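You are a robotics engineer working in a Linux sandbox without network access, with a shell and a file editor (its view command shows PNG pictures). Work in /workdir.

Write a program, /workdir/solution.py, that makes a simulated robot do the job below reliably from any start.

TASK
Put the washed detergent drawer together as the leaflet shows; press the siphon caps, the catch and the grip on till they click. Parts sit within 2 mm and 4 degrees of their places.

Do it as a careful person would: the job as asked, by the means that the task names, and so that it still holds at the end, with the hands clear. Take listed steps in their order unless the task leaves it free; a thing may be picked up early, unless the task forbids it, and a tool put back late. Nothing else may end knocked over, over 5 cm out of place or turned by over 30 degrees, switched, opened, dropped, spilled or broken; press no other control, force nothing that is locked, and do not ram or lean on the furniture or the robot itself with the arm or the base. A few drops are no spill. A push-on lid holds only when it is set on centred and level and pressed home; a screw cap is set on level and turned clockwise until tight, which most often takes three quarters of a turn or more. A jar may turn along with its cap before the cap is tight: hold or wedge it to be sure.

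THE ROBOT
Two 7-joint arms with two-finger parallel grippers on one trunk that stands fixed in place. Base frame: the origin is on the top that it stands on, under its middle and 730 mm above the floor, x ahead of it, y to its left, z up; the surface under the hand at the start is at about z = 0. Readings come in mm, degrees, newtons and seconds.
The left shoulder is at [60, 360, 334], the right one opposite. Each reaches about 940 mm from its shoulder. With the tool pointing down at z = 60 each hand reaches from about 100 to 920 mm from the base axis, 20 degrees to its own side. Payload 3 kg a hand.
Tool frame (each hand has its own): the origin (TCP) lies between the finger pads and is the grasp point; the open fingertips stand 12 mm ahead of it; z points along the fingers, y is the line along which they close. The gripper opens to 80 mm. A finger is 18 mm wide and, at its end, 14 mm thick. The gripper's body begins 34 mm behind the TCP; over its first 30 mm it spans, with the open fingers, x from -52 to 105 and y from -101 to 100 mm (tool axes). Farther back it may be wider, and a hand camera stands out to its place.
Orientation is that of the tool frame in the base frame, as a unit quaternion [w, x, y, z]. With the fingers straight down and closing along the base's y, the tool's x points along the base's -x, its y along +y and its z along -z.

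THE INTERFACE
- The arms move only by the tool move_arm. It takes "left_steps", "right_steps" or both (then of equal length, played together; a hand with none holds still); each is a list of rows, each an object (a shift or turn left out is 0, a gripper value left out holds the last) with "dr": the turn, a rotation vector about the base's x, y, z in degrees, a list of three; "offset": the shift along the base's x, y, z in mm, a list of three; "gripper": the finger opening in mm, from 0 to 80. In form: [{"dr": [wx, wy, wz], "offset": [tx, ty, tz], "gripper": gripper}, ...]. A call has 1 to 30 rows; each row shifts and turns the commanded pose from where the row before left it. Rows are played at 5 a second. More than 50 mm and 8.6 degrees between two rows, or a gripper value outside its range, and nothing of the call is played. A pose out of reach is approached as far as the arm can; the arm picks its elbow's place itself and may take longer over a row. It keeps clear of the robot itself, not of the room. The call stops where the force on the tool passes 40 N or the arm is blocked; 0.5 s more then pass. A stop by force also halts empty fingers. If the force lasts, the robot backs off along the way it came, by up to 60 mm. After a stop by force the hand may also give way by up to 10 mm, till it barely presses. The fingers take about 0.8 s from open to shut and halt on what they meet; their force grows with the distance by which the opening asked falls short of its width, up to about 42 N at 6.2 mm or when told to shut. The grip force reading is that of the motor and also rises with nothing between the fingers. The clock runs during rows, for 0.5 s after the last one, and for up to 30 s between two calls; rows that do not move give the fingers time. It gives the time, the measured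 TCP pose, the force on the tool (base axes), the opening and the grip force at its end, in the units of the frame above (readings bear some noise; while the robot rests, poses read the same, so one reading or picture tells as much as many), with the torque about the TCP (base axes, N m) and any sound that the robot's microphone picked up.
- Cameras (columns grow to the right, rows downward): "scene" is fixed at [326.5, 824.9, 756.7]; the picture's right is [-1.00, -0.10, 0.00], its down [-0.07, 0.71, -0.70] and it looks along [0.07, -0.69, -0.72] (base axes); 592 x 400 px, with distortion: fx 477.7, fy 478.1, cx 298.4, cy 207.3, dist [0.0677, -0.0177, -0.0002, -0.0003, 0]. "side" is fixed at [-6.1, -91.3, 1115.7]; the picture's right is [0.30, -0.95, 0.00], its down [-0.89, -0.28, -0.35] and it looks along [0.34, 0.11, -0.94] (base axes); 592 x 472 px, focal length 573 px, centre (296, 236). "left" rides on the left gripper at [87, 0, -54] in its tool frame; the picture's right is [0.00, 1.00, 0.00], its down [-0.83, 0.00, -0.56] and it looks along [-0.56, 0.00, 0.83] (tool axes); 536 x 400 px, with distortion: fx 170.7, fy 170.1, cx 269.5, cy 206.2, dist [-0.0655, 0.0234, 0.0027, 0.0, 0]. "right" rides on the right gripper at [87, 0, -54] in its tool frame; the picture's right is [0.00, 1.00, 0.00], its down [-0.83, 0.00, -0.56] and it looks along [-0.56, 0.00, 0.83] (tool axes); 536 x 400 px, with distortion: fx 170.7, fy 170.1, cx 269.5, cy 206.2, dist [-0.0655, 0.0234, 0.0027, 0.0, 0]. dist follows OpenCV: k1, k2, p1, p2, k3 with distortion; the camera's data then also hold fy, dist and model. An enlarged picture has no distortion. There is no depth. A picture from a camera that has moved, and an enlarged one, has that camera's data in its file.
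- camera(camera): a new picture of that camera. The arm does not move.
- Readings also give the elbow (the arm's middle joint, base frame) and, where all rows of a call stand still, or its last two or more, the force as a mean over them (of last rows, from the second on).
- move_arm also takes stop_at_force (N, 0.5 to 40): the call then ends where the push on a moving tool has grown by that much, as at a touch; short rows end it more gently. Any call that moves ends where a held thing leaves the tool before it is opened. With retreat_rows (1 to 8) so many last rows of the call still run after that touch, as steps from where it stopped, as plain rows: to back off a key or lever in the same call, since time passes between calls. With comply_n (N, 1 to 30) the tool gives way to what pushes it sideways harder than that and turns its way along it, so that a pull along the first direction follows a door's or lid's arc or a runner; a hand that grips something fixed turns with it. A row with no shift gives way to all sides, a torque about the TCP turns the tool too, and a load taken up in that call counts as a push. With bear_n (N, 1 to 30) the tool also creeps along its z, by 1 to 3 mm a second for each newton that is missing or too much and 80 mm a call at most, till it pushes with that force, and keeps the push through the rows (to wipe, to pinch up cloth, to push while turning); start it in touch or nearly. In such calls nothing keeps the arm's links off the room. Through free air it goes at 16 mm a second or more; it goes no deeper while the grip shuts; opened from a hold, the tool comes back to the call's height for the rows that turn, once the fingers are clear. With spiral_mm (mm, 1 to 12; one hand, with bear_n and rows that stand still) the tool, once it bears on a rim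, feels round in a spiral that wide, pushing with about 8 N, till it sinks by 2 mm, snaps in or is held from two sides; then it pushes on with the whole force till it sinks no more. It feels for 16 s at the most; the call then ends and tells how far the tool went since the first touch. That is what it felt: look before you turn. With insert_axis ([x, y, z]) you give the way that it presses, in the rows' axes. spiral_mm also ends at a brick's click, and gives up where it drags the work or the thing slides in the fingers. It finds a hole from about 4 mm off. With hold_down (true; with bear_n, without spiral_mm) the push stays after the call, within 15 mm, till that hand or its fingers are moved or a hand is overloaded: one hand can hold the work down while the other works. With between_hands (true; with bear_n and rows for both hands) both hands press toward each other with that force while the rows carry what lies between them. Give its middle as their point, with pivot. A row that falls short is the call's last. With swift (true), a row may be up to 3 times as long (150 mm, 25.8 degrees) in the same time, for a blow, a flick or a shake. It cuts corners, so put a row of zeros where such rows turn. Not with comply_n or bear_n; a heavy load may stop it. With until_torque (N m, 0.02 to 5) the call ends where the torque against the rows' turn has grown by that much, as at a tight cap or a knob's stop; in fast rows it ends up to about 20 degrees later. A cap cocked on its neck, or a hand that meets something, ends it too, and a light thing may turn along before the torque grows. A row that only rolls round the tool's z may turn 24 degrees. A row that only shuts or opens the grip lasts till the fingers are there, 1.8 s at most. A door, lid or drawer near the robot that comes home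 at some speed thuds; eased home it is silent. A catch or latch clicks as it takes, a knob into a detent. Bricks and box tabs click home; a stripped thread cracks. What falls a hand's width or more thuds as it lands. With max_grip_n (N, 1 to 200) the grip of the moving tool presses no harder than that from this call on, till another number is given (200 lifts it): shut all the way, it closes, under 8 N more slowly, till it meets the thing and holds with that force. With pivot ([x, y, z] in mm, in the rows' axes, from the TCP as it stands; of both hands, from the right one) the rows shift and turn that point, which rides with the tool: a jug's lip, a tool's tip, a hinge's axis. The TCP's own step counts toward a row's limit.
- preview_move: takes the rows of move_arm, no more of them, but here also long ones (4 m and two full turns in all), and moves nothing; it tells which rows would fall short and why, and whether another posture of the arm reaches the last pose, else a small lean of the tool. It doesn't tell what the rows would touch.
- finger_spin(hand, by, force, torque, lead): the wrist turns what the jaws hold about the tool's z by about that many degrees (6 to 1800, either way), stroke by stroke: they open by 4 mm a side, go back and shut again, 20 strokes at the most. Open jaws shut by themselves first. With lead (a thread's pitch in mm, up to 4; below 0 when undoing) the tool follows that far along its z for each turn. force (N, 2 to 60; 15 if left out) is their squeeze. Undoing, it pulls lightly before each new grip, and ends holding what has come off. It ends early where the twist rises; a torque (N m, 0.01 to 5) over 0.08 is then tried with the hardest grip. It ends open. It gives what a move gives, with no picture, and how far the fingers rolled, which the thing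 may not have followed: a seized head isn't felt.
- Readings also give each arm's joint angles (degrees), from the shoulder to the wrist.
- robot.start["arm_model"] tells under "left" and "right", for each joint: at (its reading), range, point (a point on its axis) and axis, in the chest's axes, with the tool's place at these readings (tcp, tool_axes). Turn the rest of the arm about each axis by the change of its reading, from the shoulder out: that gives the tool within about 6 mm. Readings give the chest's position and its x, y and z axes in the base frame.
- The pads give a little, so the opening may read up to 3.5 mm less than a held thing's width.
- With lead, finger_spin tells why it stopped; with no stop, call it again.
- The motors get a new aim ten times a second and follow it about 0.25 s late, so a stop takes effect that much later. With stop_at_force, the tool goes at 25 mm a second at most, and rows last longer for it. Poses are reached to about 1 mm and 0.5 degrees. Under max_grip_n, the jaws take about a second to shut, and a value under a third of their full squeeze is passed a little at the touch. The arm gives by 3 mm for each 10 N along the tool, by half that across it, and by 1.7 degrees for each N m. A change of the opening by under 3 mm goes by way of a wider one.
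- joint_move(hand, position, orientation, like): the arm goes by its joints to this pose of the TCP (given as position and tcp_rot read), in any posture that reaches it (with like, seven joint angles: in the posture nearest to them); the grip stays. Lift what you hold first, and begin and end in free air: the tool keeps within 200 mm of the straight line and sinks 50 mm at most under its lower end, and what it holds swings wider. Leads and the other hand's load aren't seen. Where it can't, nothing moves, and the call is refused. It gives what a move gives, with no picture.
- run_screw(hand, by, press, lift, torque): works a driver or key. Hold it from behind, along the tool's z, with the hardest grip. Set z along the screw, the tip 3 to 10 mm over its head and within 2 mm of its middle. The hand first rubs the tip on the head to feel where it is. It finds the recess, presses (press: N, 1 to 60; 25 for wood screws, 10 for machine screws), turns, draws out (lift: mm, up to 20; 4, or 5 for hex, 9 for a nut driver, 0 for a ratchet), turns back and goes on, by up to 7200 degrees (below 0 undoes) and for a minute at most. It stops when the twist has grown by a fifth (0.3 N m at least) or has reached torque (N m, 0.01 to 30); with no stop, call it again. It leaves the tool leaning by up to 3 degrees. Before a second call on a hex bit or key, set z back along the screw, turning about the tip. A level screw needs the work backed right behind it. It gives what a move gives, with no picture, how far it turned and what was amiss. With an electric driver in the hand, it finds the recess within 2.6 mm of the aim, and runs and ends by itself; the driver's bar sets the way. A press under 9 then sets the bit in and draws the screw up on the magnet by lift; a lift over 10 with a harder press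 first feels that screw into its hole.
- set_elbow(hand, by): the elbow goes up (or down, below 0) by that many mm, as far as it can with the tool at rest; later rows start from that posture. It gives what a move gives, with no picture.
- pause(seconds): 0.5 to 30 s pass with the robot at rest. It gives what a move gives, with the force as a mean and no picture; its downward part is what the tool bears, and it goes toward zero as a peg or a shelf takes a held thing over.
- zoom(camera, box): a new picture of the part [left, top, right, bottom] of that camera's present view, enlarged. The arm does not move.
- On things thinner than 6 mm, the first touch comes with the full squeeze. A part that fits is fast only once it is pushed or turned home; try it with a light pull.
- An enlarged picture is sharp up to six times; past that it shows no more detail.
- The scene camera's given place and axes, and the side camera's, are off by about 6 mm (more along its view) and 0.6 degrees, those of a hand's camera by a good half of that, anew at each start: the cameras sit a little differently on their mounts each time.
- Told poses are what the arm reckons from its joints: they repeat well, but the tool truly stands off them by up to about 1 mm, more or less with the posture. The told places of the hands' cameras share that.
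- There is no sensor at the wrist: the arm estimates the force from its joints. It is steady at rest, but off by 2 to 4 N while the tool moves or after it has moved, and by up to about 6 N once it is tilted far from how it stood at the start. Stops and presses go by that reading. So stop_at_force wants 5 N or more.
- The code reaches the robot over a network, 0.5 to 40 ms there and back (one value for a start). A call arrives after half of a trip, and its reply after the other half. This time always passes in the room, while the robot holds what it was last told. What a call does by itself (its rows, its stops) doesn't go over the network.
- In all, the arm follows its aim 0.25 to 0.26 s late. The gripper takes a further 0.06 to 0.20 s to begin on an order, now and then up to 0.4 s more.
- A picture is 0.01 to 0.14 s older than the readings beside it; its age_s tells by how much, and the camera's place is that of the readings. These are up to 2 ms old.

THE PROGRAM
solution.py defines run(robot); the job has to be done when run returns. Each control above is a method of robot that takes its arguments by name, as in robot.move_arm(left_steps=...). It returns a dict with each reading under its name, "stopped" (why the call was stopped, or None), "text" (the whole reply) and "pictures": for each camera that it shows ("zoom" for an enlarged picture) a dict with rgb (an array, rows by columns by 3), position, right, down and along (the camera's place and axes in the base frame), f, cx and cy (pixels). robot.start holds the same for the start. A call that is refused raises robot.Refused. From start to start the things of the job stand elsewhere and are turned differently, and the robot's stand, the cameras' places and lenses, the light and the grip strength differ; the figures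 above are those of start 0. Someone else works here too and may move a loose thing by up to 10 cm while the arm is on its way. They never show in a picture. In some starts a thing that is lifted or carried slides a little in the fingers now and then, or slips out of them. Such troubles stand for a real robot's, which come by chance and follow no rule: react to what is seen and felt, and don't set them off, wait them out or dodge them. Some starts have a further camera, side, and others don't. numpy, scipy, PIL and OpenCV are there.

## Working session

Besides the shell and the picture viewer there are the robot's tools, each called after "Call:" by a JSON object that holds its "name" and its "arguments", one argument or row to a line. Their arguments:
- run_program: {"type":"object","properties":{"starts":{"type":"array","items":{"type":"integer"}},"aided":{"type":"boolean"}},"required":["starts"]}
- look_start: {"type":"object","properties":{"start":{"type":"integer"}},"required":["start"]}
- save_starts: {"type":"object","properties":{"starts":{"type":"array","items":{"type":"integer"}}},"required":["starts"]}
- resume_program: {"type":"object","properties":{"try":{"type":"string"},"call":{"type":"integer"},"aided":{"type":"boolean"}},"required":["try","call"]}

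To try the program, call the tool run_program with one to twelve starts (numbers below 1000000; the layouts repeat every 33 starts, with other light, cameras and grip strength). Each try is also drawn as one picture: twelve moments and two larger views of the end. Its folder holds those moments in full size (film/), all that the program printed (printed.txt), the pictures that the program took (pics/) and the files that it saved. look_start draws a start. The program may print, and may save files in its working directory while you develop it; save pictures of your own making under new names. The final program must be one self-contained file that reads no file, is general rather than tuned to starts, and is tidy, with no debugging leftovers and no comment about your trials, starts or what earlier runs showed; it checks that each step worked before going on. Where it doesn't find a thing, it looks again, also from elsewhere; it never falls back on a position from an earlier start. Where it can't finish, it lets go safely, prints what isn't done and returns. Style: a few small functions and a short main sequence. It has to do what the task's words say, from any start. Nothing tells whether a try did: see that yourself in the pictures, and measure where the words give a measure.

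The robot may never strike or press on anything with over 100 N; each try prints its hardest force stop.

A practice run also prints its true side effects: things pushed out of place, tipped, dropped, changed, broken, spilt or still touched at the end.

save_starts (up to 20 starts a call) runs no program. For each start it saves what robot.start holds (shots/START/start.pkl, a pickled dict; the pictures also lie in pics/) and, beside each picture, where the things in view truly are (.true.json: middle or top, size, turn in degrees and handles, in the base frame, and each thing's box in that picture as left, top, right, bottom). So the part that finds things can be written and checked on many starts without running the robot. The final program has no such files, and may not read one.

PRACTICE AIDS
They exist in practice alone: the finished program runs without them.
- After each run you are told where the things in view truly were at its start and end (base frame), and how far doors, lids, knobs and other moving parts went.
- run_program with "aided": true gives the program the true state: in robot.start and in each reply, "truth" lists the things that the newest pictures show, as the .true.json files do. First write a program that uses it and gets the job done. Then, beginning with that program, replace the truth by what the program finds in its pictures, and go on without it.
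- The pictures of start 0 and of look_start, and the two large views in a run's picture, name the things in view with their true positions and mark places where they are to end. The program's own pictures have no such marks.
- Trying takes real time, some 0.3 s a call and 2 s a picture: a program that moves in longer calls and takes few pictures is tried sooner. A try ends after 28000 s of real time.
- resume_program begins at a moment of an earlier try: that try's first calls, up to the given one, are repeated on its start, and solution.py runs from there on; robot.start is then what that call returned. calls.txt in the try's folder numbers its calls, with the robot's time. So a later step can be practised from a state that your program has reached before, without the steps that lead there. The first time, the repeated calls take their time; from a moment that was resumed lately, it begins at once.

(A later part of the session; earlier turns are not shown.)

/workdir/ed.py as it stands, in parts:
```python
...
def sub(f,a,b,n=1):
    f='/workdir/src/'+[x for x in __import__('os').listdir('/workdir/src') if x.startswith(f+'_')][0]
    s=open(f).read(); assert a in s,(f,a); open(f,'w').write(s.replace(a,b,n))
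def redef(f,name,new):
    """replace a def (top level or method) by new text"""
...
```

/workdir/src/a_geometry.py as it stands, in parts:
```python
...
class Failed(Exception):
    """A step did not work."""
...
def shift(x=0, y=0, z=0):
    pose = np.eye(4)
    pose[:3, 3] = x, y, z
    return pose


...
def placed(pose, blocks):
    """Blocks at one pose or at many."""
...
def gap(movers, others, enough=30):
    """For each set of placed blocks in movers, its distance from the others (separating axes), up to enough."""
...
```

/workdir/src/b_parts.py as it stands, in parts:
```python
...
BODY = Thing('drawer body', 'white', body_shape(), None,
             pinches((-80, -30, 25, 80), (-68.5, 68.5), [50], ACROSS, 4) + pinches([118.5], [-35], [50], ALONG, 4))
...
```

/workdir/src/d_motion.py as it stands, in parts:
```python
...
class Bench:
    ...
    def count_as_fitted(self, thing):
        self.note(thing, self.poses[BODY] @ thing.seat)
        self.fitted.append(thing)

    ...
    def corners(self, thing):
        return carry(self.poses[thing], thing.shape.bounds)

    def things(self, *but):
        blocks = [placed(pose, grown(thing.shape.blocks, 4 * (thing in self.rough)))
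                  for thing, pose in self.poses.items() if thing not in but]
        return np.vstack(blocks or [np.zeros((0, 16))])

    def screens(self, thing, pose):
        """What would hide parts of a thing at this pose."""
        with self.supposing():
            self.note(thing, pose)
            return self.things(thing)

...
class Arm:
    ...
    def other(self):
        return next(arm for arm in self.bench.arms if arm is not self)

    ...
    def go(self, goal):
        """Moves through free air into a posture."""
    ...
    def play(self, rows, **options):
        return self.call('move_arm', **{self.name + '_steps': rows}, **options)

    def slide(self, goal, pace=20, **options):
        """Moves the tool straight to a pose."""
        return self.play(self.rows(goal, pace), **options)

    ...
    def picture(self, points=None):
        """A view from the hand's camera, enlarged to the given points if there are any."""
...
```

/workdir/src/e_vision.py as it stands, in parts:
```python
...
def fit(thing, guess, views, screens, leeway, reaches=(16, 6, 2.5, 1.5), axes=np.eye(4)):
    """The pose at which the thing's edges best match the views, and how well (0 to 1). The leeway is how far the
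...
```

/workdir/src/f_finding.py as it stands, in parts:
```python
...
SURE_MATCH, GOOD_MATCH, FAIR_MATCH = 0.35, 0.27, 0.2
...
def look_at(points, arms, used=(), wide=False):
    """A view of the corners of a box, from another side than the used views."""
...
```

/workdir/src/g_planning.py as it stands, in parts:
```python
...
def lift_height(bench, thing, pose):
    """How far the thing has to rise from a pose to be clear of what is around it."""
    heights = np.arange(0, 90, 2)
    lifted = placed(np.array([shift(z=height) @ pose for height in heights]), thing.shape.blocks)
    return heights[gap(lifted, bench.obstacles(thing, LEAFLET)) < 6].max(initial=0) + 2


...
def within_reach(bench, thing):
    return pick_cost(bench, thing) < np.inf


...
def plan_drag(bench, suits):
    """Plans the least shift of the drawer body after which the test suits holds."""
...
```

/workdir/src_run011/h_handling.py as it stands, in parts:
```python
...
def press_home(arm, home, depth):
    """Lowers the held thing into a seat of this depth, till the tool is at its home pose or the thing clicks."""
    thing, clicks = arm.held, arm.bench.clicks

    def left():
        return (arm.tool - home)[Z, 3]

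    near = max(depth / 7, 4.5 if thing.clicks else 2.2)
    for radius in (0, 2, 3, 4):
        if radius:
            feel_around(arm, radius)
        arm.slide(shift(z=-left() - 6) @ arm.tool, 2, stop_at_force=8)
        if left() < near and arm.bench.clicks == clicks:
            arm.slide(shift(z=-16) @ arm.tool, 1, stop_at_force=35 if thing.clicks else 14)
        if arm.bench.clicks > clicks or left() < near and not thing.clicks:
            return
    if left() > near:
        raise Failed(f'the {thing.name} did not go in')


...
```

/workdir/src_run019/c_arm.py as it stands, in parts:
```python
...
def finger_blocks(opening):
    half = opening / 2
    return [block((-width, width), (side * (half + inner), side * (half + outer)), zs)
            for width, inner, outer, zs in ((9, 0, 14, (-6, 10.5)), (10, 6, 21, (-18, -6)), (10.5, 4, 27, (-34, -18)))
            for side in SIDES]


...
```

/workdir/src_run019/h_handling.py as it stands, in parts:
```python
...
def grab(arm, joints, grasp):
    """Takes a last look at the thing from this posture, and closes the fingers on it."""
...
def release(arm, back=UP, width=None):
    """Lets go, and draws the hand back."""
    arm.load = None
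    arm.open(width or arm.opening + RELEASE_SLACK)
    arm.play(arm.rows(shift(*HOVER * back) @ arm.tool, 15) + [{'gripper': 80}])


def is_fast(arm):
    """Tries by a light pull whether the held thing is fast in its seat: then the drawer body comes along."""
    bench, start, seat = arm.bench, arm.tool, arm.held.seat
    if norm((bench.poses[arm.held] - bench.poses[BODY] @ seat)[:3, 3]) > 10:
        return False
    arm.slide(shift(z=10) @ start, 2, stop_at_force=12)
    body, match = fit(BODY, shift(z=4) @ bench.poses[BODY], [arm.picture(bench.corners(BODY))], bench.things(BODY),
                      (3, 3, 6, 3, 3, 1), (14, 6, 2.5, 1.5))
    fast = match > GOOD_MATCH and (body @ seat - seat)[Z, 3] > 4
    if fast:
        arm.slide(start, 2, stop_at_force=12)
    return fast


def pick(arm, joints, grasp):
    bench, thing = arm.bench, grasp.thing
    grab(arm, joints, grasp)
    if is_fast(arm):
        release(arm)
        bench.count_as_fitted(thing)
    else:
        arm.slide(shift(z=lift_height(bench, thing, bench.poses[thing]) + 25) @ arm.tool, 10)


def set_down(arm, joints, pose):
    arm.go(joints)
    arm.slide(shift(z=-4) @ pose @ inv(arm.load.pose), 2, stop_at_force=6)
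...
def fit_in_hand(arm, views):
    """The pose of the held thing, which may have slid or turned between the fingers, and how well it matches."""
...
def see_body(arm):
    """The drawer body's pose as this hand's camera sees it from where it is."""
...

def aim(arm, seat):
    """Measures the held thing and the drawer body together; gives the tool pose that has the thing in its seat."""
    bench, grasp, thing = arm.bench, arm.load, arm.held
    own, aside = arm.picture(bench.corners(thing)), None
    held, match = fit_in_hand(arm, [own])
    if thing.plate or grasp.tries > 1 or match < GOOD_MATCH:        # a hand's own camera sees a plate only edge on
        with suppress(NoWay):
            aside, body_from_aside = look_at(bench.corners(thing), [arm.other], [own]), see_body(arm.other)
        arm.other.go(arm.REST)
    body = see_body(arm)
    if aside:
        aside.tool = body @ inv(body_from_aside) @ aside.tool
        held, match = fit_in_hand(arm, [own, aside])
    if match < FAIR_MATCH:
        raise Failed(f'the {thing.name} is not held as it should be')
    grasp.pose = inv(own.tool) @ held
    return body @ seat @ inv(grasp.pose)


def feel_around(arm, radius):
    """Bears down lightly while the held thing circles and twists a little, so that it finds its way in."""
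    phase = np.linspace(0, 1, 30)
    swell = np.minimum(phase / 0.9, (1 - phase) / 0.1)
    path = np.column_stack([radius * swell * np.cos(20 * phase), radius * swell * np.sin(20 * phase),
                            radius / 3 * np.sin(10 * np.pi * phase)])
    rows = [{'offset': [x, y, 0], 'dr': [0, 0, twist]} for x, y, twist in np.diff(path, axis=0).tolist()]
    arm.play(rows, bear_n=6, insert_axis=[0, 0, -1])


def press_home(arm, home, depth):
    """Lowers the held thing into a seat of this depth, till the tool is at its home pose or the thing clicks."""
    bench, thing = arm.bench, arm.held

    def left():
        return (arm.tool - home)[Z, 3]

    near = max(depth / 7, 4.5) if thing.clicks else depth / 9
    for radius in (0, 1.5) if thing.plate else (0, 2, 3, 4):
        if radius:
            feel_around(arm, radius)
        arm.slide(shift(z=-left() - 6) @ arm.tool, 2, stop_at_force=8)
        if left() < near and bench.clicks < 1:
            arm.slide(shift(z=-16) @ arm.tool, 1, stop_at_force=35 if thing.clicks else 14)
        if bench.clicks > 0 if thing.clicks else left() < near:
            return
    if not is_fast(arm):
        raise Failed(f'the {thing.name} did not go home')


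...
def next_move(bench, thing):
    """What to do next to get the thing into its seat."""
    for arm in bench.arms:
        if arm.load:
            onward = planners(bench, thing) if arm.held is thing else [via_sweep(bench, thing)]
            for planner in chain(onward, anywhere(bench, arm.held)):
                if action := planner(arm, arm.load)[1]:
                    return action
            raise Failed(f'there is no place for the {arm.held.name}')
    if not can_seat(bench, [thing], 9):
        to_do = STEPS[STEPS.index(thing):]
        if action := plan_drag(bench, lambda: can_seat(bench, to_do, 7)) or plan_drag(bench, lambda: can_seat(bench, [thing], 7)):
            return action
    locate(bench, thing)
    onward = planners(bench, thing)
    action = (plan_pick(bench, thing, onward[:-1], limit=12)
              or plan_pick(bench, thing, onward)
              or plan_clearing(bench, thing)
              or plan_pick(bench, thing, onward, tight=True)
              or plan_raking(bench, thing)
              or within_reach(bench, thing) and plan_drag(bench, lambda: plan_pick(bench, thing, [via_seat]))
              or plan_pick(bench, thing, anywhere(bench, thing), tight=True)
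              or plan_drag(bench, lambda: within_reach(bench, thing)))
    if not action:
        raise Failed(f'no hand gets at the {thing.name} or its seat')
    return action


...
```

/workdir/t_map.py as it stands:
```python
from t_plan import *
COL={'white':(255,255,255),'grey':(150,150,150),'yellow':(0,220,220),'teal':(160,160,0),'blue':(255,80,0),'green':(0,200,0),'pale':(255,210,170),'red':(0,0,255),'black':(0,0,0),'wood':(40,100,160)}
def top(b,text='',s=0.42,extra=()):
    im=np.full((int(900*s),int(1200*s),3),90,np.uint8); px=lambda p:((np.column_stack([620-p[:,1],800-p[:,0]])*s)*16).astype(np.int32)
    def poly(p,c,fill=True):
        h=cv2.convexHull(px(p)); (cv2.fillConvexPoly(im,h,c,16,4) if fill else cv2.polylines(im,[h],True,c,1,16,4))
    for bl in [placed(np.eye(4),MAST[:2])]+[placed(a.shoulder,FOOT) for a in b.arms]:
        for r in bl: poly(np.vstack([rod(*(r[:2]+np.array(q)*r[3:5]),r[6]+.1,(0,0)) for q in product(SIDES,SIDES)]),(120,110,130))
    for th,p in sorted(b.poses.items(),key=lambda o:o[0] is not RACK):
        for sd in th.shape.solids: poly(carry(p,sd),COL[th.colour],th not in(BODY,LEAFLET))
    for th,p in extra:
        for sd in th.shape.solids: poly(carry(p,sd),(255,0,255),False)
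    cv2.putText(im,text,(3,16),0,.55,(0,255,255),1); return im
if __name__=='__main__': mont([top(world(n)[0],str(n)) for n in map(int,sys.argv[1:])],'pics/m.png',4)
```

```bash
cd /workdir && cat src/g_planning.py src/x_debug.py; cat build.sh ed.py lg.sh rl.py
```

```text
# ---------------------------------------------------------------- planning the moves

TIGHT_SLACK, RELEASE_SLACK, WIDE_SLACK, HOVER = 6, 10, 26, 60


def cheapest(plans, enough):
    """The cheapest of the first few plans that can be carried out. A plan is a cost and what to do."""
    return min(islice((plan for plan in plans if plan[0] < np.inf), enough), key=COST, default=NO_PLAN)


@cache
def grasps(thing):
    """All the ways to hold a thing."""
    found = {}
    for (point, closing, width, back, shaky), flip, lean in product(thing.pinches, (0, 180), range(0, 360, 15)):
        tool, approach = shift(*point), ACROSS if closing @ UP else -UP
        tool[:3, :3] = np.column_stack([np.cross(closing, approach), closing, approach])
        tool = tool @ turn(Z, flip) @ turn(Y, lean) @ shift(z=-back)
        if gap(placed(tool[None], PALM + finger_blocks(width + 3)), thing.shape.blocks) > 0.3:
            unsteadiness = norm((point - thing.shape.middle)[:2]) / 40 + back / 7 + shaky
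            for pose in inv(turn(Z, thing.alike) @ tool):
                found.setdefault(tuple(pose.round(3).ravel()), Grasp(thing, pose, width, unsteadiness))
    return list(found.values())


def handy(bench, options, pose, slack_=None):
    """The grasps that leave the hand room with their thing at this pose, each with its awkwardness, best first."""
    if not options:
        return []
    tools = pose @ inv([grasp.pose for grasp in options])
    hands = np.array([placed(tool, PALM + finger_blocks(grasp.opening(slack_))) for tool, grasp in zip(tools, options)])
    free, above = gap(hands, bench.obstacles(options[0].thing)[1:], 12), gap(hands, TABLE, 1)
    costs = (180 - tilt_of(tools)) / 10 + (12 - free) ** 2 / 40 + [grasp.unsteadiness for grasp in options]
    return [(costs[i], options[i]) for i in np.argsort(costs) if free[i] > 1 and above[i] > 0.5]


def lift_height(bench, thing, pose):
    """How far the thing has to rise from a pose to be clear of what is around it."""
    heights = np.arange(0, 90, 2)
    lifted = placed(np.array([shift(z=height) @ pose for height in heights]), thing.shape.blocks)
    return heights[gap(lifted, bench.obstacles(thing, LEAFLET)) < 6].max(initial=0) + 2


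def reach_to_pick(arm, grasp, pose):
    tool = pose @ inv(grasp.pose)
    stroke = [tool @ shift(z=-HOVER), tool @ shift(z=-HOVER / 2), shift(z=30) @ tool, tool]
    return arm.reach(stroke, arm.bench.obstacles(grasp.thing), grasp.opening())


def reach_to_put(arm, grasp, pose):
    bench, thing, tool = arm.bench, grasp.thing, pose @ inv(grasp.pose)
    room = arm.folding(tool) < 9 and handy(bench, [grasp], pose, RELEASE_SLACK)
    if not room or room_along(bench, thing, pose[None], BODY, *bench.fitted) < 3:
        return NO_PLAN
    height = lift_height(bench, thing, pose) + 25
    stroke = [shift(z=height) @ tool, shift(z=HOVER) @ tool, shift(z=HOVER / 2) @ tool, tool]
    cost, joints = arm.reach(stroke, bench.obstacles(thing), grasp.opening(RELEASE_SLACK))
    return cost + room[0][0], joints


def via_seat(arm, grasp):
    """Plans to put a held thing into its seat."""
    def plan(seat):
        cost, joints = reach_to_put(arm, grasp, arm.bench.poses[BODY] @ seat)
        return cost, partial(insert, arm, joints, seat)
    return cheapest(map(plan, grasp.thing.seat @ turn(Z, grasp.thing.alike)), 6) if grasp.tries < 3 else NO_PLAN


def seating_grasps(bench, thing, limit=np.inf):
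    """The arms and grasps with which the thing can be put into its seat, at a cost under the limit."""
    seat = bench.poses[BODY] @ thing.seat
    options = product(handy(bench, grasps(thing), seat, RELEASE_SLACK), bench.arms)
    return ((arm, grasp) for (_, grasp), arm in options if reach_to_put(arm, grasp, seat)[0] < limit)


def free_spots(bench, thing):
    """A few places on the table with much room around them, and not by the part whose turn it is; best first."""
    places, spots = grid(bench.area + [(0, 130), (-130, -130)], 0, 25).reshape(-1, 3), []
    places = places[places[:, X] > 190]
    reserved = [ball(*bench.poses[bench.wanted][:3, 3], 150)] if thing is not bench.wanted else []
    room = gap(np.array([[ball(*place, 0)] for place in places]), np.vstack([bench.surroundings(thing), *reserved]), 170)
    for place in places[np.argsort(norm(places - (400, 0, 0), axis=1) / 5 - room)]:
        if len(spots) < 8 and all(norm(place - other) > 100 for other in spots):
            spots.append(place)
    return spots


@cache
def landings(grasp):
    """The ways to let a held thing go on the table, upright ones first: the pose that it comes to rest in,
    the pose nearest to that which the hand allows, and how likely it is to topple instead (surely at 1)."""
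    shape, hand, found = grasp.thing.shape, PALM + finger_blocks(grasp.opening(RELEASE_SLACK)), {}
    for lean in range(-90, 91, 5):
        pose = shape.lowered(DOWN @ turn(Y, lean) @ shift(*-carry(grasp.pose, shape.middle)) @ grasp.pose)
        rest = shape.laid(pose)
        tip, size = norm(step_between(pose, rest)[3:]), np.ptp(carry(rest, shape.corners), axis=0)
        if gap(placed(pose @ inv(grasp.pose)[None], hand), TABLE) > 0.6:
            wobble = (tip + 4) / min(35, np.degrees(np.arctan2(size[:2].min(), size[Z])))
            found.setdefault(shape.imprint(rest), []).append((rest, pose, wobble))
    return sorted((min(ways, key=itemgetter(2)) for ways in found.values()), key=lambda way: tilt_of(way[0]))


def via_table(bench, thing, onward=(), steady=True):
    """A planner to set a held thing down, where it can be taken again for one of the onward planners."""
    spots = np.array([shift(*spot) @ turn(Z, yaw) for spot in free_spots(bench, thing) for yaw in range(0, 360, 45)])
    leads_on = cache(lambda arm, grasp: any(planner(arm, grasp)[1] for planner in onward))
    good_spots = {}

    def spots_for(giver, rest):
        near = norm((spots - giver.shoulder)[:, :2, 3], axis=1) < 700
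        roomy = spots[near & (room_along(bench, thing, spots @ rest) > 20)]
        if not onward or not len(roomy):
            return roomy
        options = product(handy(bench, grasps(thing), roomy[0] @ rest, WIDE_SLACK), bench.arms)
        takers = list(islice(((arm, grasp) for (_, grasp), arm in options if leads_on(arm, grasp)), 10))
        return (spot for spot in roomy
                if any(handy(bench, [grasp], spot @ rest, WIDE_SLACK) and reach_to_pick(arm, grasp, spot @ rest)[0] < 6
                       for arm, grasp in takers))

    def plans(arm, grasp):
        for rest, pose, wobble in (way for way in landings(grasp) if way[2] < 0.7 or not steady):
            if (key := (arm, thing.shape.imprint(rest))) not in good_spots:
                good_spots[key] = list(islice(spots_for(arm, rest), 16))
            for spot in good_spots[key]:
                cost, joints = reach_to_put(arm, grasp, spot @ pose)
                yield cost + 15 * wobble + tilt_of(rest) / 10, partial(set_down, arm, joints, spot @ pose)
    return lambda arm, grasp: cheapest(plans(arm, grasp), 3)


def via_other_hand(bench, thing):
    """A planner to pass a held thing to the other hand, in a grasp that suits its seat."""
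    takers = cache(lambda: list(seating_grasps(bench, thing)))
    places = [shift(*(place + (400, 0, 0)) / 2 + height * UP) for place in free_spots(bench, thing)[:2] for height in (180, 260)]
    spins = np.tile(np.eye(4), (3000, 1, 1))
    spins[:, :3, :3] = Rotation.random(len(spins), 0).as_matrix()
    wrist = [ball(0, 0, -132, 47), ball(0, 0, -187, 48)]

    def meetings(arm, given, taken):
        inward = unit(-arm.shoulder[:3, 3] * (0, 1, 1))
        poses = spins @ shift(*-thing.shape.middle)
        ease = (poses @ inv(given.pose))[:, :3, Z] @ inward + (poses @ inv(taken.pose))[:, :3, Z] @ (inward * (1, -1, 1))
        for place, pose in product(places, poses[np.argsort(-ease)[:20:4]]):
            tool, other = place @ pose @ inv(given.pose), place @ pose @ inv(taken.pose)
            cost, joints = arm.reach([tool, tool @ shift(z=-HOVER)], bench.obstacles(thing), given.opening(RELEASE_SLACK))
            if cost < np.inf and gap(placed(place @ pose[None], thing.shape.blocks), bench.obstacles(thing)) > 25:
                more, theirs = arm.other.reach([other @ shift(z=-HOVER), other],
                                               np.vstack([bench.obstacles(thing), arm.outline(joints)]), taken.opening())
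                yield cost + more + taken.unsteadiness, partial(hand_over, arm, joints, taken, theirs)

    def plans(arm, given):
        hand = placed(inv(given.pose), wrist + PALM + finger_blocks(given.opening(RELEASE_SLACK)))
        for taker, taken in takers():
            if taker is not arm and gap(placed(inv(taken.pose)[None], wrist + PALM + finger_blocks(taken.opening())), hand) > 12:
                yield cheapest(meetings(arm, given, taken), 3)
    return lambda arm, grasp: cheapest(plans(arm, grasp), 2)


def pick_cost(bench, thing, limit=np.inf):
    """About what it costs to pick the thing up where it lies, if it is under the limit."""
    pose = bench.poses[thing]
    options = product(handy(bench, grasps(thing), pose), bench.arms)
    costs = (cost + reach_to_pick(arm, grasp, pose)[0] for (cost, grasp), arm in options if cost < limit)
    return next((cost for cost in costs if cost < limit), np.inf)


def within_reach(bench, thing):
    return pick_cost(bench, thing) < np.inf


def room_along(bench, thing, path, *but):
    """How much room a thing has around it at each of these poses on the table."""
    return gap(placed(path, thing.shape.blocks), bench.surroundings(thing, *but))


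def via_sweep(bench, thing):
    """A planner to use a held part as a rake, for a thing that lies where no hand gets at it."""
    pose, corners, sweeps = bench.poses[thing], bench.corners(thing), []
    for far, yaw in [] if within_reach(bench, thing) else product((100, 60), range(0, 360, 15)):
        frame = shift(*corners.mean(0)[:2]) @ turn(Z, yaw)
        path = np.array([shift(*frame[:3, X] * distance) for distance in range(0, far + 1, 10)])
        with bench.supposing():
            bench.note(thing, path[-1] @ pose)
            if room_along(bench, thing, path[1:] @ pose).min() > 3 and (cost := pick_cost(bench, thing, 9)) < 9:
                sweeps.append((cost, frame @ shift(carry(inv(frame), corners)[:, X].min() - 6), path))

    def plans(arm, grasp):
        for (later, behind, path), spin, side in product(sorted(sweeps, key=COST), turn(Z, (0, 90, 180, 270)), SIDES):
            front, half, _ = carry(spin, grasp.thing.shape.bounds).max(0)
            start = behind @ shift(-front, side * (half - 12), 2) @ spin
            if half > front and grasp.tries < 2 and room_along(bench, grasp.thing, path @ start, thing).min() > 8:
                cost, joints = reach_to_put(arm, grasp, start)
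                yield cost + later, partial(sweep, arm, joints, start, path[-1], thing)
    return lambda arm, grasp: cheapest(plans(arm, grasp), 6)


def planners(bench, thing):
    """The ways on for a thing once it is held, plainest first."""
    plain = [via_seat, via_table(bench, thing, [via_seat]), via_other_hand(bench, thing)]
    return plain + [via_table(bench, thing, plain)]


def anywhere(bench, thing):
    """The ways to put a held thing aside."""
    return [via_table(bench, thing, [via_seat]), via_table(bench, thing), via_table(bench, thing, steady=False)]


def plan_pick(bench, thing, onward, limit=np.inf, tight=False):
    """Plans to pick a thing up, at a cost under the limit, so that one of the onward planners can go on with it."""
    pose = bench.poses[thing]
    options = [replace(grasp, slack=TIGHT_SLACK) if tight else grasp for grasp in grasps(thing)]
    options = list(product(handy(bench, options, pose), bench.arms))
    reach = cache(lambda arm, grasp: reach_to_pick(arm, grasp, pose))

    def plans(planner):
        for (awkwardness, grasp), arm in options:
            cost, joints = reach(arm, grasp)
            if cost < limit:
                yield awkwardness + cost + planner(arm, grasp)[0], partial(pick, arm, joints, grasp)

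    for planner in onward if any(reach(arm, grasp)[0] < limit for (_, grasp), arm in options) else []:
        if action := cheapest(plans(planner), 24 if planner is via_seat else 6)[1]:
            return action


def plan_clearing(bench, thing):
    """Plans to pick up another part that stands in the way of this one."""
    loose = [(norm((bench.poses[part] - bench.poses[thing])[:2, 3]), part) for part in STEPS if part not in bench.fitted + [thing]]
    for other in (part for distance, part in sorted(loose, key=COST) if distance < 300):
        with bench.supposing():
            del bench.poses[other]
            helps = plan_pick(bench, thing, planners(bench, thing))
        if helps:
            locate(bench, other)
            if action := plan_pick(bench, other, anywhere(bench, other)[:2]):
                return action


def plan_raking(bench, thing):
    """Plans to pick up a long part with which this one can be swept into reach."""
    rakes, planner = [part for part in (COVER, PANEL, GRIP) if part not in bench.fitted + [thing]], via_sweep(bench, thing)
    for rake in (part for part in rakes if plan_pick(bench, part, [planner])):
        locate(bench, rake)
        return plan_pick(bench, rake, [planner])


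def plan_drag(bench, suits):
    """Plans the least shift of the drawer body after which the test suits holds."""
    pose, middle = bench.poses[BODY], shift(*BODY.shape.middle)
    steps = {(*(turn(Z, way)[:2, X] * far).round(), 0, 0, 0, spin)
             for way, far, spin in product(range(0, 360, 30), (0, 20, 40), (0, -12, 12, -24, 24))}
    for step in sorted(steps, key=norm):
        path = np.array([nudged(pose @ middle, np.multiply(step, share)) @ inv(middle) for share in np.linspace(0, 1, 5)])
        room = room_along(bench, BODY, path, *bench.fitted).clip(None, 6)
        with bench.supposing():
            bench.note(BODY, path[-1])
            if room.min() < room[0] or not suits():
                continue

        def plan(arm, grasp):
            first, last = path[[0, -1]] @ inv(grasp.pose)
            cost, joints = arm.reach([shift(z=HOVER) @ first, first, shift(z=HOVER) @ last, last],
                                     bench.obstacles(BODY, *bench.fitted), 20)
            return cost + grasp.unsteadiness, partial(drag_body, arm, joints, grasp, last @ inv(first))

        fitted = bench.things(*set(bench.poses) - {BODY, *bench.fitted})
        upright = [grasp for _, grasp in handy(bench, grasps(BODY), pose) if tilt_of(grasp.pose) > 160
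                   and gap(placed(pose @ inv(grasp.pose)[None], PALM + finger_blocks(20)), fitted) > 2]
        if action := cheapest((plan(arm, grasp) for grasp in upright for arm in bench.arms), 12)[1]:
            return action


def can_seat(bench, things, limit=np.inf):
    return all(any(seating_grasps(bench, thing, limit)) for thing in things)




# ================================================================ practice only
import pickle, sys, time, traceback, re
np.set_printoptions(suppress=True, precision=1, linewidth=200)
_D = dict(views=[], fits=[], marks=[]); _LOG = open('log.txt', 'w'); _B = []
def _log(*a):
    print('%4d %5.0f' % (_D.get('n', 0), _B[0].readings['t'] if _B else 0), *a, file=_LOG, flush=True)
def _p(pose): return f"{pose[:3,3]} yaw {np.degrees(np.arctan2(pose[1,0],pose[0,0])):.1f} tilt {np.degrees(np.arccos(min(1,abs(pose[2,2])))):.1f}"
class _Robot:
    def __init__(s, r): s.r = r; s.start = r.start; s.Refused = r.Refused; s.seen = {}
    def __getattr__(s, name):
        def f(**k):
            _D['n'] = _D.get('n', 0) + 1; who = sys._getframe(1)
            while who.f_code.co_name in ('call', 'play', 'slide', 'open', 'swing'): who = who.f_back
            try: r = getattr(s.r, name)(**k)
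            except s.Refused as e: _log('REFUSED', name, e); raise
            for t in r.get('truth') or []:
                key = t['name'], tuple(t['centre']), t['yaw'], t['tilt']
                if key not in s.seen: s.seen[key] = 1; _log('   truth', *key)
            if name == 'joint_move' and abs(np.subtract(k['like'], r[k['hand'] + '_joint angles'])).max() > 12: _log('   DEVIATES', np.array(k['like']), r[k['hand'] + '_joint angles'])
            if name == 'move_arm' and ('out of reach' in r['text'] or 'blocked' in r['text']): _log('   JOINTS', r['left_joint angles'], r['right_joint angles'])
            if name in ('move_arm', 'joint_move', 'pause'):
                h = k.get('hand') or ('left' if 'left_steps' in k else 'right'); rows = k.get(h + '_steps', [])
                extra = [l for l in r['text'].splitlines() if l.strip() and not re.match(r'(t:|left_|right_|chest|truth|left joints|right joints)', l)]
                _log('  ', who.f_code.co_name, h[0], name[:5], len(rows) or '', np.sum([x.get('offset', [0, 0, 0]) for x in rows], 0) if rows else '',
                     {a: b for a, b in k.items() if a not in ('hand', 'position', 'orientation', 'like', h + '_steps')} or '', '->', r[h + '_position'], 'F', r[h + '_ft_force'], 'w', r[h + '_grip_width'], ' '.join(extra)[:260])
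            return r
        return f
_view = View.__init__
def _init(s, arm, picture):
    _view(s, arm, picture); s.index = len(_D['views']); _B[:] = [arm.bench]
    _D['views'].append(dict(jpg=cv2.imencode('.jpg', s.rgb, [1, 96, cv2.IMWRITE_JPEG_SAMPLING_FACTOR, cv2.IMWRITE_JPEG_SAMPLING_FACTOR_444])[1], lens=s.lens, tool=s.tool, robot=s.robot, arm=arm.name, mount=arm.mount, n=_D['n'], wide='dist' in picture,
                            poses={t.name: p for t, p in arm.bench.poses.items()}))
View.__init__ = _init
_fit = fit
def fit(thing, guess, views, screens, *a, **k):
    pose, match = _fit(thing, guess, views, screens, *a, **k)
    if len(views) == 1:
        _log('   fit', len(_D['fits']), 'view', views[0].index, thing.name, 'match %.2f' % match, 'moved', step_between(guess, pose), _p(pose))
        _D['fits'].append(dict(view=views[0].index, thing=thing.name, guess=guess, pose=pose, match=match, screens=screens, a=a, k=k))
    return pose, match
def _traced(name):
    f = globals()[name]
    def g(*a, **k):
        label = ' '.join([name] + [x.name for x in a if isinstance(x, (Thing, Arm))]); _log('>', label); t = time.process_time()
        if _B:
            b = _B[0]; _D['marks'].append(dict(label=label, n=_D['n'], poses={t.name: p for t, p in b.poses.items()}, fitted=[t.name for t in b.fitted], area=b.area, views=[v.index for v in b.views],
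                readings={k: v for k, v in b.readings.items() if k.startswith(('left', 'right'))}, arms=[(x.mount, x.load and (x.held.name, x.load.pose, x.load.width, x.load.unsteadiness, x.load.slack, x.load.tries), x.bias) for x in b.arms]))
        try: out = f(*a, **k)
        except Failed as e:
            _log('< FAILED', label, ':', e)
            if not hasattr(e, 'told'):
                e.told = 1; _D[str(e)] = _D.get(str(e), 0) + 1
                if _D[str(e)] < 4: print(_D['n'], e)
            raise
        if name == 'press_home': _log('   left over', step_between(a[1], a[0].tool))
        _log('<', label, 'cpu %.0f' % (time.process_time() - t), _p(out[0]) if name == 'search' and out else out if isinstance(out, (bool, float, np.bool_)) else ''); return out
    globals()[name] = g
for _n in 'survey look_around search inspect calibrate next_move pick insert looks_seated assemble hand_over set_down drag_body press_home aim'.split():
    if _n in globals(): _traced(_n)
_run = run
def run(robot):
    t = time.time()
    try: _run(_Robot(robot))
    except Exception: print(traceback.format_exc()[-500:]); _log(traceback.format_exc())
    finally:
        _D['start'] = robot.start; pickle.dump(_D, open('log.pkl', 'wb')); print('real %.0f cpu %.0f' % (time.time() - t, time.process_time()))
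#!/bin/sh
# build.sh -> final program; build.sh debug -> with the practice log; build.sh chaos -> also drops things on purpose
cd /workdir; cat src/[a-h]_*.py $( [ -n "$1" ] && echo src/x_debug.py ) $( [ "$1" = chaos ] && echo src/y_chaos.py ) > solution.py; python3 -m py_compile solution.py && wc -l solution.py
import re
def sub(f,a,b,n=1):
    f='/workdir/src/'+[x for x in __import__('os').listdir('/workdir/src') if x.startswith(f+'_')][0]
    s=open(f).read(); assert a in s,(f,a); open(f,'w').write(s.replace(a,b,n))
def redef(f,name,new):
    """replace a def (top level or method) by new text"""
    f='/workdir/src/'+[x for x in __import__('os').listdir('/workdir/src') if x.startswith(f+'_')][0]
    L=open(f).read().split('\n'); i=[k for k,l in enumerate(L) if re.match(r' {0,4}def %s\('%name,l)]; assert len(i)==1,(name,i); i=i[0]
    ind=len(L[i])-len(L[i].lstrip()); j=i+1
    while j<len(L) and (not L[j].strip() or len(L[j])-len(L[j].lstrip())>ind): j+=1
    while not L[j-1].strip(): j-=1
    if not new:
        while j<len(L)-1 and not L[j].strip(): j+=1
    L[i:j]=new.strip('\n').split('\n') if new else []; open(f,'w').write('\n'.join(L))
#!/bin/sh
# lg.sh START from to [pattern to drop]
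f=$(ls -d /workdir/runs/*_start$1 | tail -1)/log.txt
awk -v a=$2 -v b=$3 '$1>=a && $1<=b' $f | grep -v -E "${4:-XXXX}" | sed -e 's/stopped in row \([0-9]*\) ([a-z]* hand): the force on the tool changed.*/TOUCH r\1/' -e "s/'stop_at_force': /f/" -e 's/  */ /g' -e 's/move_ //' | cut -c1-${5:-190}
"""run logs: python3 rl.py RUN cols scale f12 v7 ... (f = fit overlay, v = plain view, w = view with all believed poses); RUN:f12 for other runs"""
from ds import *
class Stub: pass
_C={}
def runlog(r):
    if r not in _C: _C[r]=pickle.load(open(glob.glob(f'/workdir/runs/*{r}/log.pkl' if 'start' in r else f'/workdir/runs/*_start{r}/log.pkl') and sorted(glob.glob(f'/workdir/runs/*{r}/log.pkl' if 'start' in r else f'/workdir/runs/*_start{r}/log.pkl'))[-1],'rb'))
    return _C[r]
def view(D,i):
    d=D['views'][i]; v=View.__new__(View); v.arm=Stub(); v.arm.mount=d['mount']; v.arm.name=d['arm']; v.lens,v.tool,v.robot=d['lens'],d['tool'],d['robot']
    v.rgb=cv2.imdecode(d['jpg'],1); v.tones=np.log(cv2.GaussianBlur(v.rgb.astype(np.float32),(0,0),0.7)+12); v.size=np.array(v.rgb.shape[1::-1]); v.poses={BY[k]:p for k,p in d['poses'].items()}
    if 'tone' not in D:
        D['tone']={}; W=[view(D,k) for k in range(8) if D['views'][k]['wide']]; D['tone']={a:np.median([w.table_tone for w in W if w.arm.name==a],0) for a in ('left','right')}
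    v.arm.table_tone=D['tone'].get(d['arm']); return v
def bench_at(D,k):
    m=D['marks'][k] if isinstance(k,int) else [m for m in D['marks'] if k in m['label']][-1]; r=R(); r.start=D['start']; b=Bench(r); b.readings.update(m['readings'])
    b.poses={BY[n]:p for n,p in m['poses'].items()}; b.fitted=[BY[n] for n in m['fitted']]; b.area=m['area']; b.views=[view(D,i) for i in m['views']]
    for a,(mt,ld,h) in zip(b.arms,m['arms']): a.mount,a.load,a.bias=mt,ld and Grasp(BY[ld[0]],*ld[1:]),h
    view(D,0)
    for a in b.arms: a.table_tone=D['tone'][a.name]
    for v in b.views: v.arm=b.arms[v.arm.name=='right']
    return b
def rundir(r): return sorted(glob.glob(f'/workdir/runs/*{r}' if 'start' in r else f'/workdir/runs/*_start{r}'))[-1]
def truth_at(r,n):
    import re
    T={}
    for l in open(rundir(r)+'/log.txt'):
        m=re.match(r' *(\d+) +\d+ +truth (.*) \((.*)\) (\S+) (\S+)',l)
        if m and int(m[1])<=n: T[m[2]]=(np.array(eval(m[3])),float(m[4]),float(m[5]))
    return T
if __name__=='__main__':
    ims=[]
    for a in sys.argv[4:]:
        r,a=a.split(':') if ':' in a else (sys.argv[1],a); D=runlog(r); i=int(a[1:])
        if a[0]=='f': f=D['fits'][i]; ims.append(draw(view(D,f['view']),[(BY[f['thing']],f['pose'])],1,f['screens'],f"{r} {a} {f['match']:.2f}"))
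        else: v=view(D,i); ims.append(draw(v,v.poses.items() if a[0]=='w' else [],1,None,f'{r} {a}'))
    mont(ims,'pics/m.png',int(sys.argv[2]),float(sys.argv[3]))
```

```bash
cd /workdir && cat t_search.py && ls runs | tail -40 && df -h /workdir | tail -1
```

```text
"""replays the logged searches: rank of the first candidate near the truth. t_search.py filter [runs...]"""
from rl import *
import rl,tr
def true_middles(r,n,th):
    T=truth_at(r,n); name={'drawer body':'detergent drawer body'}.get(th.name,th.name)
    if not T: 
        P=true_poses(tr.truth(int(r[9:])%33)); return [carry(P[th],th.shape.middle)] if n<60 and th in P else []
    if 'cap' in name:
        import re
        return [np.array(eval(m[2])) for l in open(rundir(r)+'/log.txt') if (m:=re.match(r' *(\d+) +\d+ +truth siphon cap \((.*)\)',l)) and int(m[1])<=n]
    return [T[name][0]] if name in T else []
if __name__=='__main__':
  for r in sys.argv[2:] or [f.split('/')[1] for f in sorted(glob.glob('runs/018_*/log.pkl')+glob.glob('runs/02*/log.pkl'))]:
    D=runlog(r); line=r; first=set()
    for i,m in enumerate(D['marks']):
        if m['label'].startswith('search'):
            th=BY[m['label'][7:]]; late=len(m['views'])==4
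            if th not in STEPS or not(late and sys.argv[1]=='late' or m['n']<60 and sys.argv[1] in th.name): continue
            if r[:3]=='020' and r[9:] in('116','138','142') and m['n']>230: continue
            C=true_middles(r,m['n'],th)
            if not C: continue
            b=bench_at(D,i); b.rough={t for t in b.poses if t not in b.fitted+[BODY,th]+[RACK]*late}; t=time.time(); P=search(b,th,late or th is LONG)
            E=[min(norm(carry(p,th.shape.middle)-c) for c in C) for p in P]
            line+=' | %s@%d %s'%(th.name[:2]+th.name[-3:],m['n'],','.join('%.0f'%e for e in E[:1 if E[0]<8 else 4]))
    print(line,'%.0fs'%(time.time()-t) if '|' in line else '',flush=True); rl._C.clear()
014_start84
014_start86
014_start87
014_start92
015_start34
015_start47
016_start56
017_start56
018_start104
018_start108
018_start114
018_start115
018_start121
018_start123
018_start126
018_start127
018_start128
018_start130
018_start131
018_start99
019_start103
019_start115
019_start116
019_start121
019_start126
019_start127
019_start130
019_start99
020_start116
020_start132
020_start133
020_start135
020_start137
020_start138
020_start142
020_start146
020_start147
020_start152
020_start156
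020_start161
/dev/vda        252G  5.1G   77G   7% /
```

```bash
cd /workdir && cp -r src src_run020b && cat > edit6.py <<'EOF'
from ed import *
redef('h','aim','''
def aim(arm, seat):
    """Measures the held thing and the drawer body together; gives the tool pose that has the thing in its seat."""
    bench, grasp, thing = arm.bench, arm.load, arm.held
    views, bodies = [arm.picture(bench.corners(thing))], []
    unsure = thing.plate or fit_in_hand(arm, views)[1] < GOOD_MATCH     # a hand's own camera sees a plate only edge on
    for _ in range(min(2, unsure + grasp.tries - 1)):
        with suppress(NoWay):
            views.append(look_at(bench.corners(thing), [arm.other], views))
            bodies.append(see_body(arm.other))
    arm.other.go(arm.REST)
    body = see_body(arm)
    for view, seen in zip(views[1:], bodies):
        view.tool = body @ inv(seen) @ view.tool
    held, match = fit_in_hand(arm, views)
    if match < FAIR_MATCH:
        raise Failed(f'the {thing.name} is not held as it should be')
    grasp.pose = inv(views[0].tool) @ held
    return body @ seat @ inv(grasp.pose)
''')
redef('h','is_fast','''
def is_fast(arm):
    """Tries by a light pull whether the hand holds something that is fast on the drawer body: then that comes along."""
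    bench, start = arm.bench, arm.tool
    if gap(placed(bench.poses[arm.held][None], arm.held.shape.blocks), bench.assembly()) > 5:
        return False
    spot = inv(bench.poses[BODY]) @ bench.poses[arm.held]
    arm.slide(shift(z=10) @ start, 2, stop_at_force=12)
    body, match = fit(BODY, shift(z=4) @ bench.poses[BODY], [arm.picture(bench.corners(BODY))], bench.things(BODY),
                      (3, 3, 6, 3, 3, 1), (14, 6, 2.5, 1.5))
    fast = match > GOOD_MATCH and (body @ spot - spot)[Z, 3] > 4
    if fast:
        arm.slide(start, 2, stop_at_force=12)
    return fast


def at_seat(bench, thing):
    return norm((bench.poses[thing] - bench.poses[BODY] @ thing.seat)[:3, 3]) < 10
''')
redef('h','pick','''
def pick(arm, joints, grasp):
    bench, thing = arm.bench, grasp.thing
    grab(arm, joints, grasp)
    if not is_fast(arm):
        arm.slide(shift(z=lift_height(bench, thing, bench.poses[thing]) + 25) @ arm.tool, 10)
        return
    release(arm)
    if not at_seat(bench, thing):
        raise Failed(f'the {thing.name} does not come away from the drawer body')
    bench.count_as_fitted(thing)
''')
sub('h',"    if not is_fast(arm):\n        raise Failed(f'the {thing.name} did not go home')","    if not (at_seat(bench, thing) and is_fast(arm)):\n        raise Failed(f'the {thing.name} did not go home')")
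sub('d','''    def screens(self, thing, pose):''','''    def assembly(self):
        """The drawer body with what is fitted to it."""
        return self.things(*set(self.poses) - {BODY, *self.fitted})

    def screens(self, thing, pose):''')
sub('g','''        fitted = bench.things(*set(bench.poses) - {BODY, *bench.fitted})
''','')
sub('g',"finger_blocks(20)), fitted) > 2]","finger_blocks(20)), bench.assembly()) > 2]")
EOF
python3 edit6.py && ./build.sh debug && cat e18.py && python3 e18.py 018; python3 e18.py 019; python3 e18.py 020
```

```text
1854 solution.py
import glob,re,collections,sys
S=collections.defaultdict(list)
for f in sorted(glob.glob('runs/0*_start*/log.txt')):
    r=f.split('/')[1]
    if r<sys.argv[1] or r in ('020_start116','020_start138','020_start142','020_start161'): continue
    for l in open(f):
        if '> assemble' in l: th=l.split('> assemble ')[1].strip()
        if '> press_home' in l: n=0
        if 'feel_around' in l: n+=1
        if '< press_home' in l: S[th].append((r,n))
        if 'FAILED press_home' in l: S[th].append((r,'F'))
for th,v in S.items(): print(th,len(v),[(r[1:3]+':'+r[9:],n) for r,n in v if n])
long divider 25 []
short divider 25 []
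liquid gate 26 [('18:115', 'F'), ('18:115', 'F'), ('18:123', 1)]
blue siphon cap 24 []
green siphon cap 23 []
filling cover 25 [('18:115', 1), ('18:121', 1), ('18:123', 1), ('18:128', 1), ('18:131', 1), ('18:99', 1), ('18:99', 1), ('19:103', 1), ('19:121', 1), ('19:126', 1), ('19:130', 'F'), ('19:99', 1), ('20:132', 1), ('20:135', 1), ('20:146', 1), ('20:147', 1), ('20:152', 1)]
release catch 23 []
front panel 22 [('18:108', 1), ('18:123', 1), ('19:103', 1), ('19:115', 1), ('19:127', 1), ('19:130', 1), ('19:99', 1), ('20:132', 2), ('20:146', 1), ('20:152', 1)]
pull grip 22 [('18:108', 1), ('18:128', 1), ('19:115', 1), ('19:127', 1), ('19:99', 1), ('20:152', 1)]
long divider 14 []
short divider 14 []
liquid gate 14 []
blue siphon cap 14 []
green siphon cap 13 []
filling cover 15 [('19:103', 1), ('19:121', 1), ('19:126', 1), ('19:130', 'F'), ('19:99', 1), ('20:132', 1), ('20:135', 1), ('20:146', 1), ('20:147', 1), ('20:152', 1)]
release catch 14 []
front panel 13 [('19:103', 1), ('19:115', 1), ('19:127', 1), ('19:130', 1), ('19:99', 1), ('20:132', 2), ('20:146', 1), ('20:152', 1)]
pull grip 13 [('19:115', 1), ('19:127', 1), ('19:99', 1), ('20:152', 1)]
long divider 7 []
short divider 7 []
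liquid gate 7 []
blue siphon cap 7 []
green siphon cap 6 []
filling cover 7 [('20:132', 1), ('20:135', 1), ('20:146', 1), ('20:147', 1), ('20:152', 1)]
release catch 7 []
front panel 6 [('20:132', 2), ('20:146', 1), ('20:152', 1)]
pull grip 6 [('20:152', 1)]
```

```bash
cd /workdir && cat > edit7.py <<'EOF'
from ed import *
redef('h','feel_around','''
def feel_around(arm, radius):
    """Bears down lightly while the held thing circles and twists a little, so that it finds its way in."""
    across = 1.5 if arm.held.plate else radius      # a plate must not get past the ribs of its slots
    phase = np.linspace(0, 1, 30)
    loops = np.minimum(phase / 0.9, (1 - phase) / 0.1) * [radius * np.cos(20 * phase), across * np.sin(20 * phase)]
    path = np.vstack([arm.bench.poses[arm.held][:2, :2] @ loops, across / 3 * np.sin(10 * np.pi * phase)])
    rows = [{'offset': [x, y, 0], 'dr': [0, 0, twist]} for x, y, twist in np.diff(path).T.tolist()]
    arm.play(rows, bear_n=6, insert_axis=[0, 0, -1])
''')
sub('h',"for radius in (0, 1.5) if thing.plate else (0, 2, 3, 4):","for radius in (0, 2, 3, 4):")
sub('g','''def plan_drag(bench, suits):''','''def plan_drag(bench, suits, distances=(0, 20, 40)):''')
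sub('g',"product(range(0, 360, 30), (0, 20, 40), (0, -12, 12, -24, 24))","product(range(0, 360, 30), distances, (0, -12, 12, -24, 24))")
sub('h',"or plan_drag(bench, lambda: within_reach(bench, thing)))","or plan_drag(bench, lambda: within_reach(bench, thing), (0, 20, 40, 80, 120)))")
EOF
python3 edit7.py && ./build.sh debug && cat t_fall.py && cat t_rmap.py && (timeout 550 python3 t_fall.py 1 11 > o1.txt 2>&1 & timeout 550 python3 t_fall.py 25 34 > o2.txt 2>&1; wait; cat o1.txt o2.txt)
```

```text
1854 solution.py
"""offline: part k of layout n fallen somewhere on its way; python3 t_fall.py seeds..."""
from t_plan import *
import t_plan
def go(a,j):
    if not a.other.load: setj(a.other,a.REST)
    setj(a,j)
t_plan.go=go
def case(seed):
    r=np.random.default_rng(seed); th=[LONG,SHORT,GATE,BLUE_CAP,COVER,CATCH,PANEL,GRIP][seed%8]
    while True:
        n=int(r.integers(33)); b,T=world(n)
        if th in T: break
    for p in STEPS[:STEPS.index(th)]: b.count_as_fitted(p)
    while True:
        spin=np.eye(4); spin[:3,:3]=Rotation.random(random_state=r).as_matrix()
        if th is BLUE_CAP: spin=spin@turn(Z,np.degrees(np.arctan2(-spin[Z,X],spin[Z,Y])))
        rest=th.shape.laid(spin@shift(*-th.shape.middle))
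        if np.ptp(carry(rest,th.shape.corners)[:,2])>max(45,1.6*th.shape.size.min()) and tilt_of(rest)>1 or th.plate and tilt_of(rest)<1: continue
        at=T[th][:2,3]+r.uniform()*((b.poses[BODY]@th.seat)-T[th])[:2,3]+r.normal(0,30,2); p=shift(*at)@rest
        if room_along(b,th,p[None])[0]>0: break
    b.poses[th]=p; return b,th,n,p
if __name__=='__main__':
    for seed in map(int,sys.argv[1:]):
        b,th,n,p=case(seed); t=time.time(); room=room_along(b,th,p[None])[0]
        print(seed,'L%d'%n,th.name[-7:],p[:2,3].round(),'t%.0f room %.0f'%(tilt_of(p),room),simulate(b,[th]),'%.0fs'%(time.time()-t),flush=True)
"""top views of logged states: t_rmap.py START:call ..."""
from rl import *
from t_map import top
def at(a):
    r,n=a.split(':'); D=runlog(r); return bench_at(D,max(i for i,m in enumerate(D['marks']) if m['n']<=int(n)))
if __name__=='__main__': mont([top(at(a),a,.4) for a in sys.argv[1:]],'pics/m.png',3)
1 L15 divider [248. 281.] t90 room 3  | div drag[-40. -69.   0.] r0 down(vider 415,42 t90>90) r0 over(-0,-0) 49s
11 L4 hon cap [357. 114.] t86 room 27  | cap drag[-69. -40.   0.] r19 down(n cap 560,-360 t85>86) r26 down(n cap 540,-358 t5>0) r0 93s
25 L16 divider [254. 239.] t90 room 8  | div drag[ 40. -69.  -0.] r0 over(-0,-0) 33s
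34 L2 id gate [187. 250.] t90 room 16  | gat drag[  0. -80.  -0.] l0*16 down( gate 621,390 t90>90) l0 over(0,0) 44s
```

```bash
cd /workdir && cp -r src src_run021
```

```text
(no output)
```

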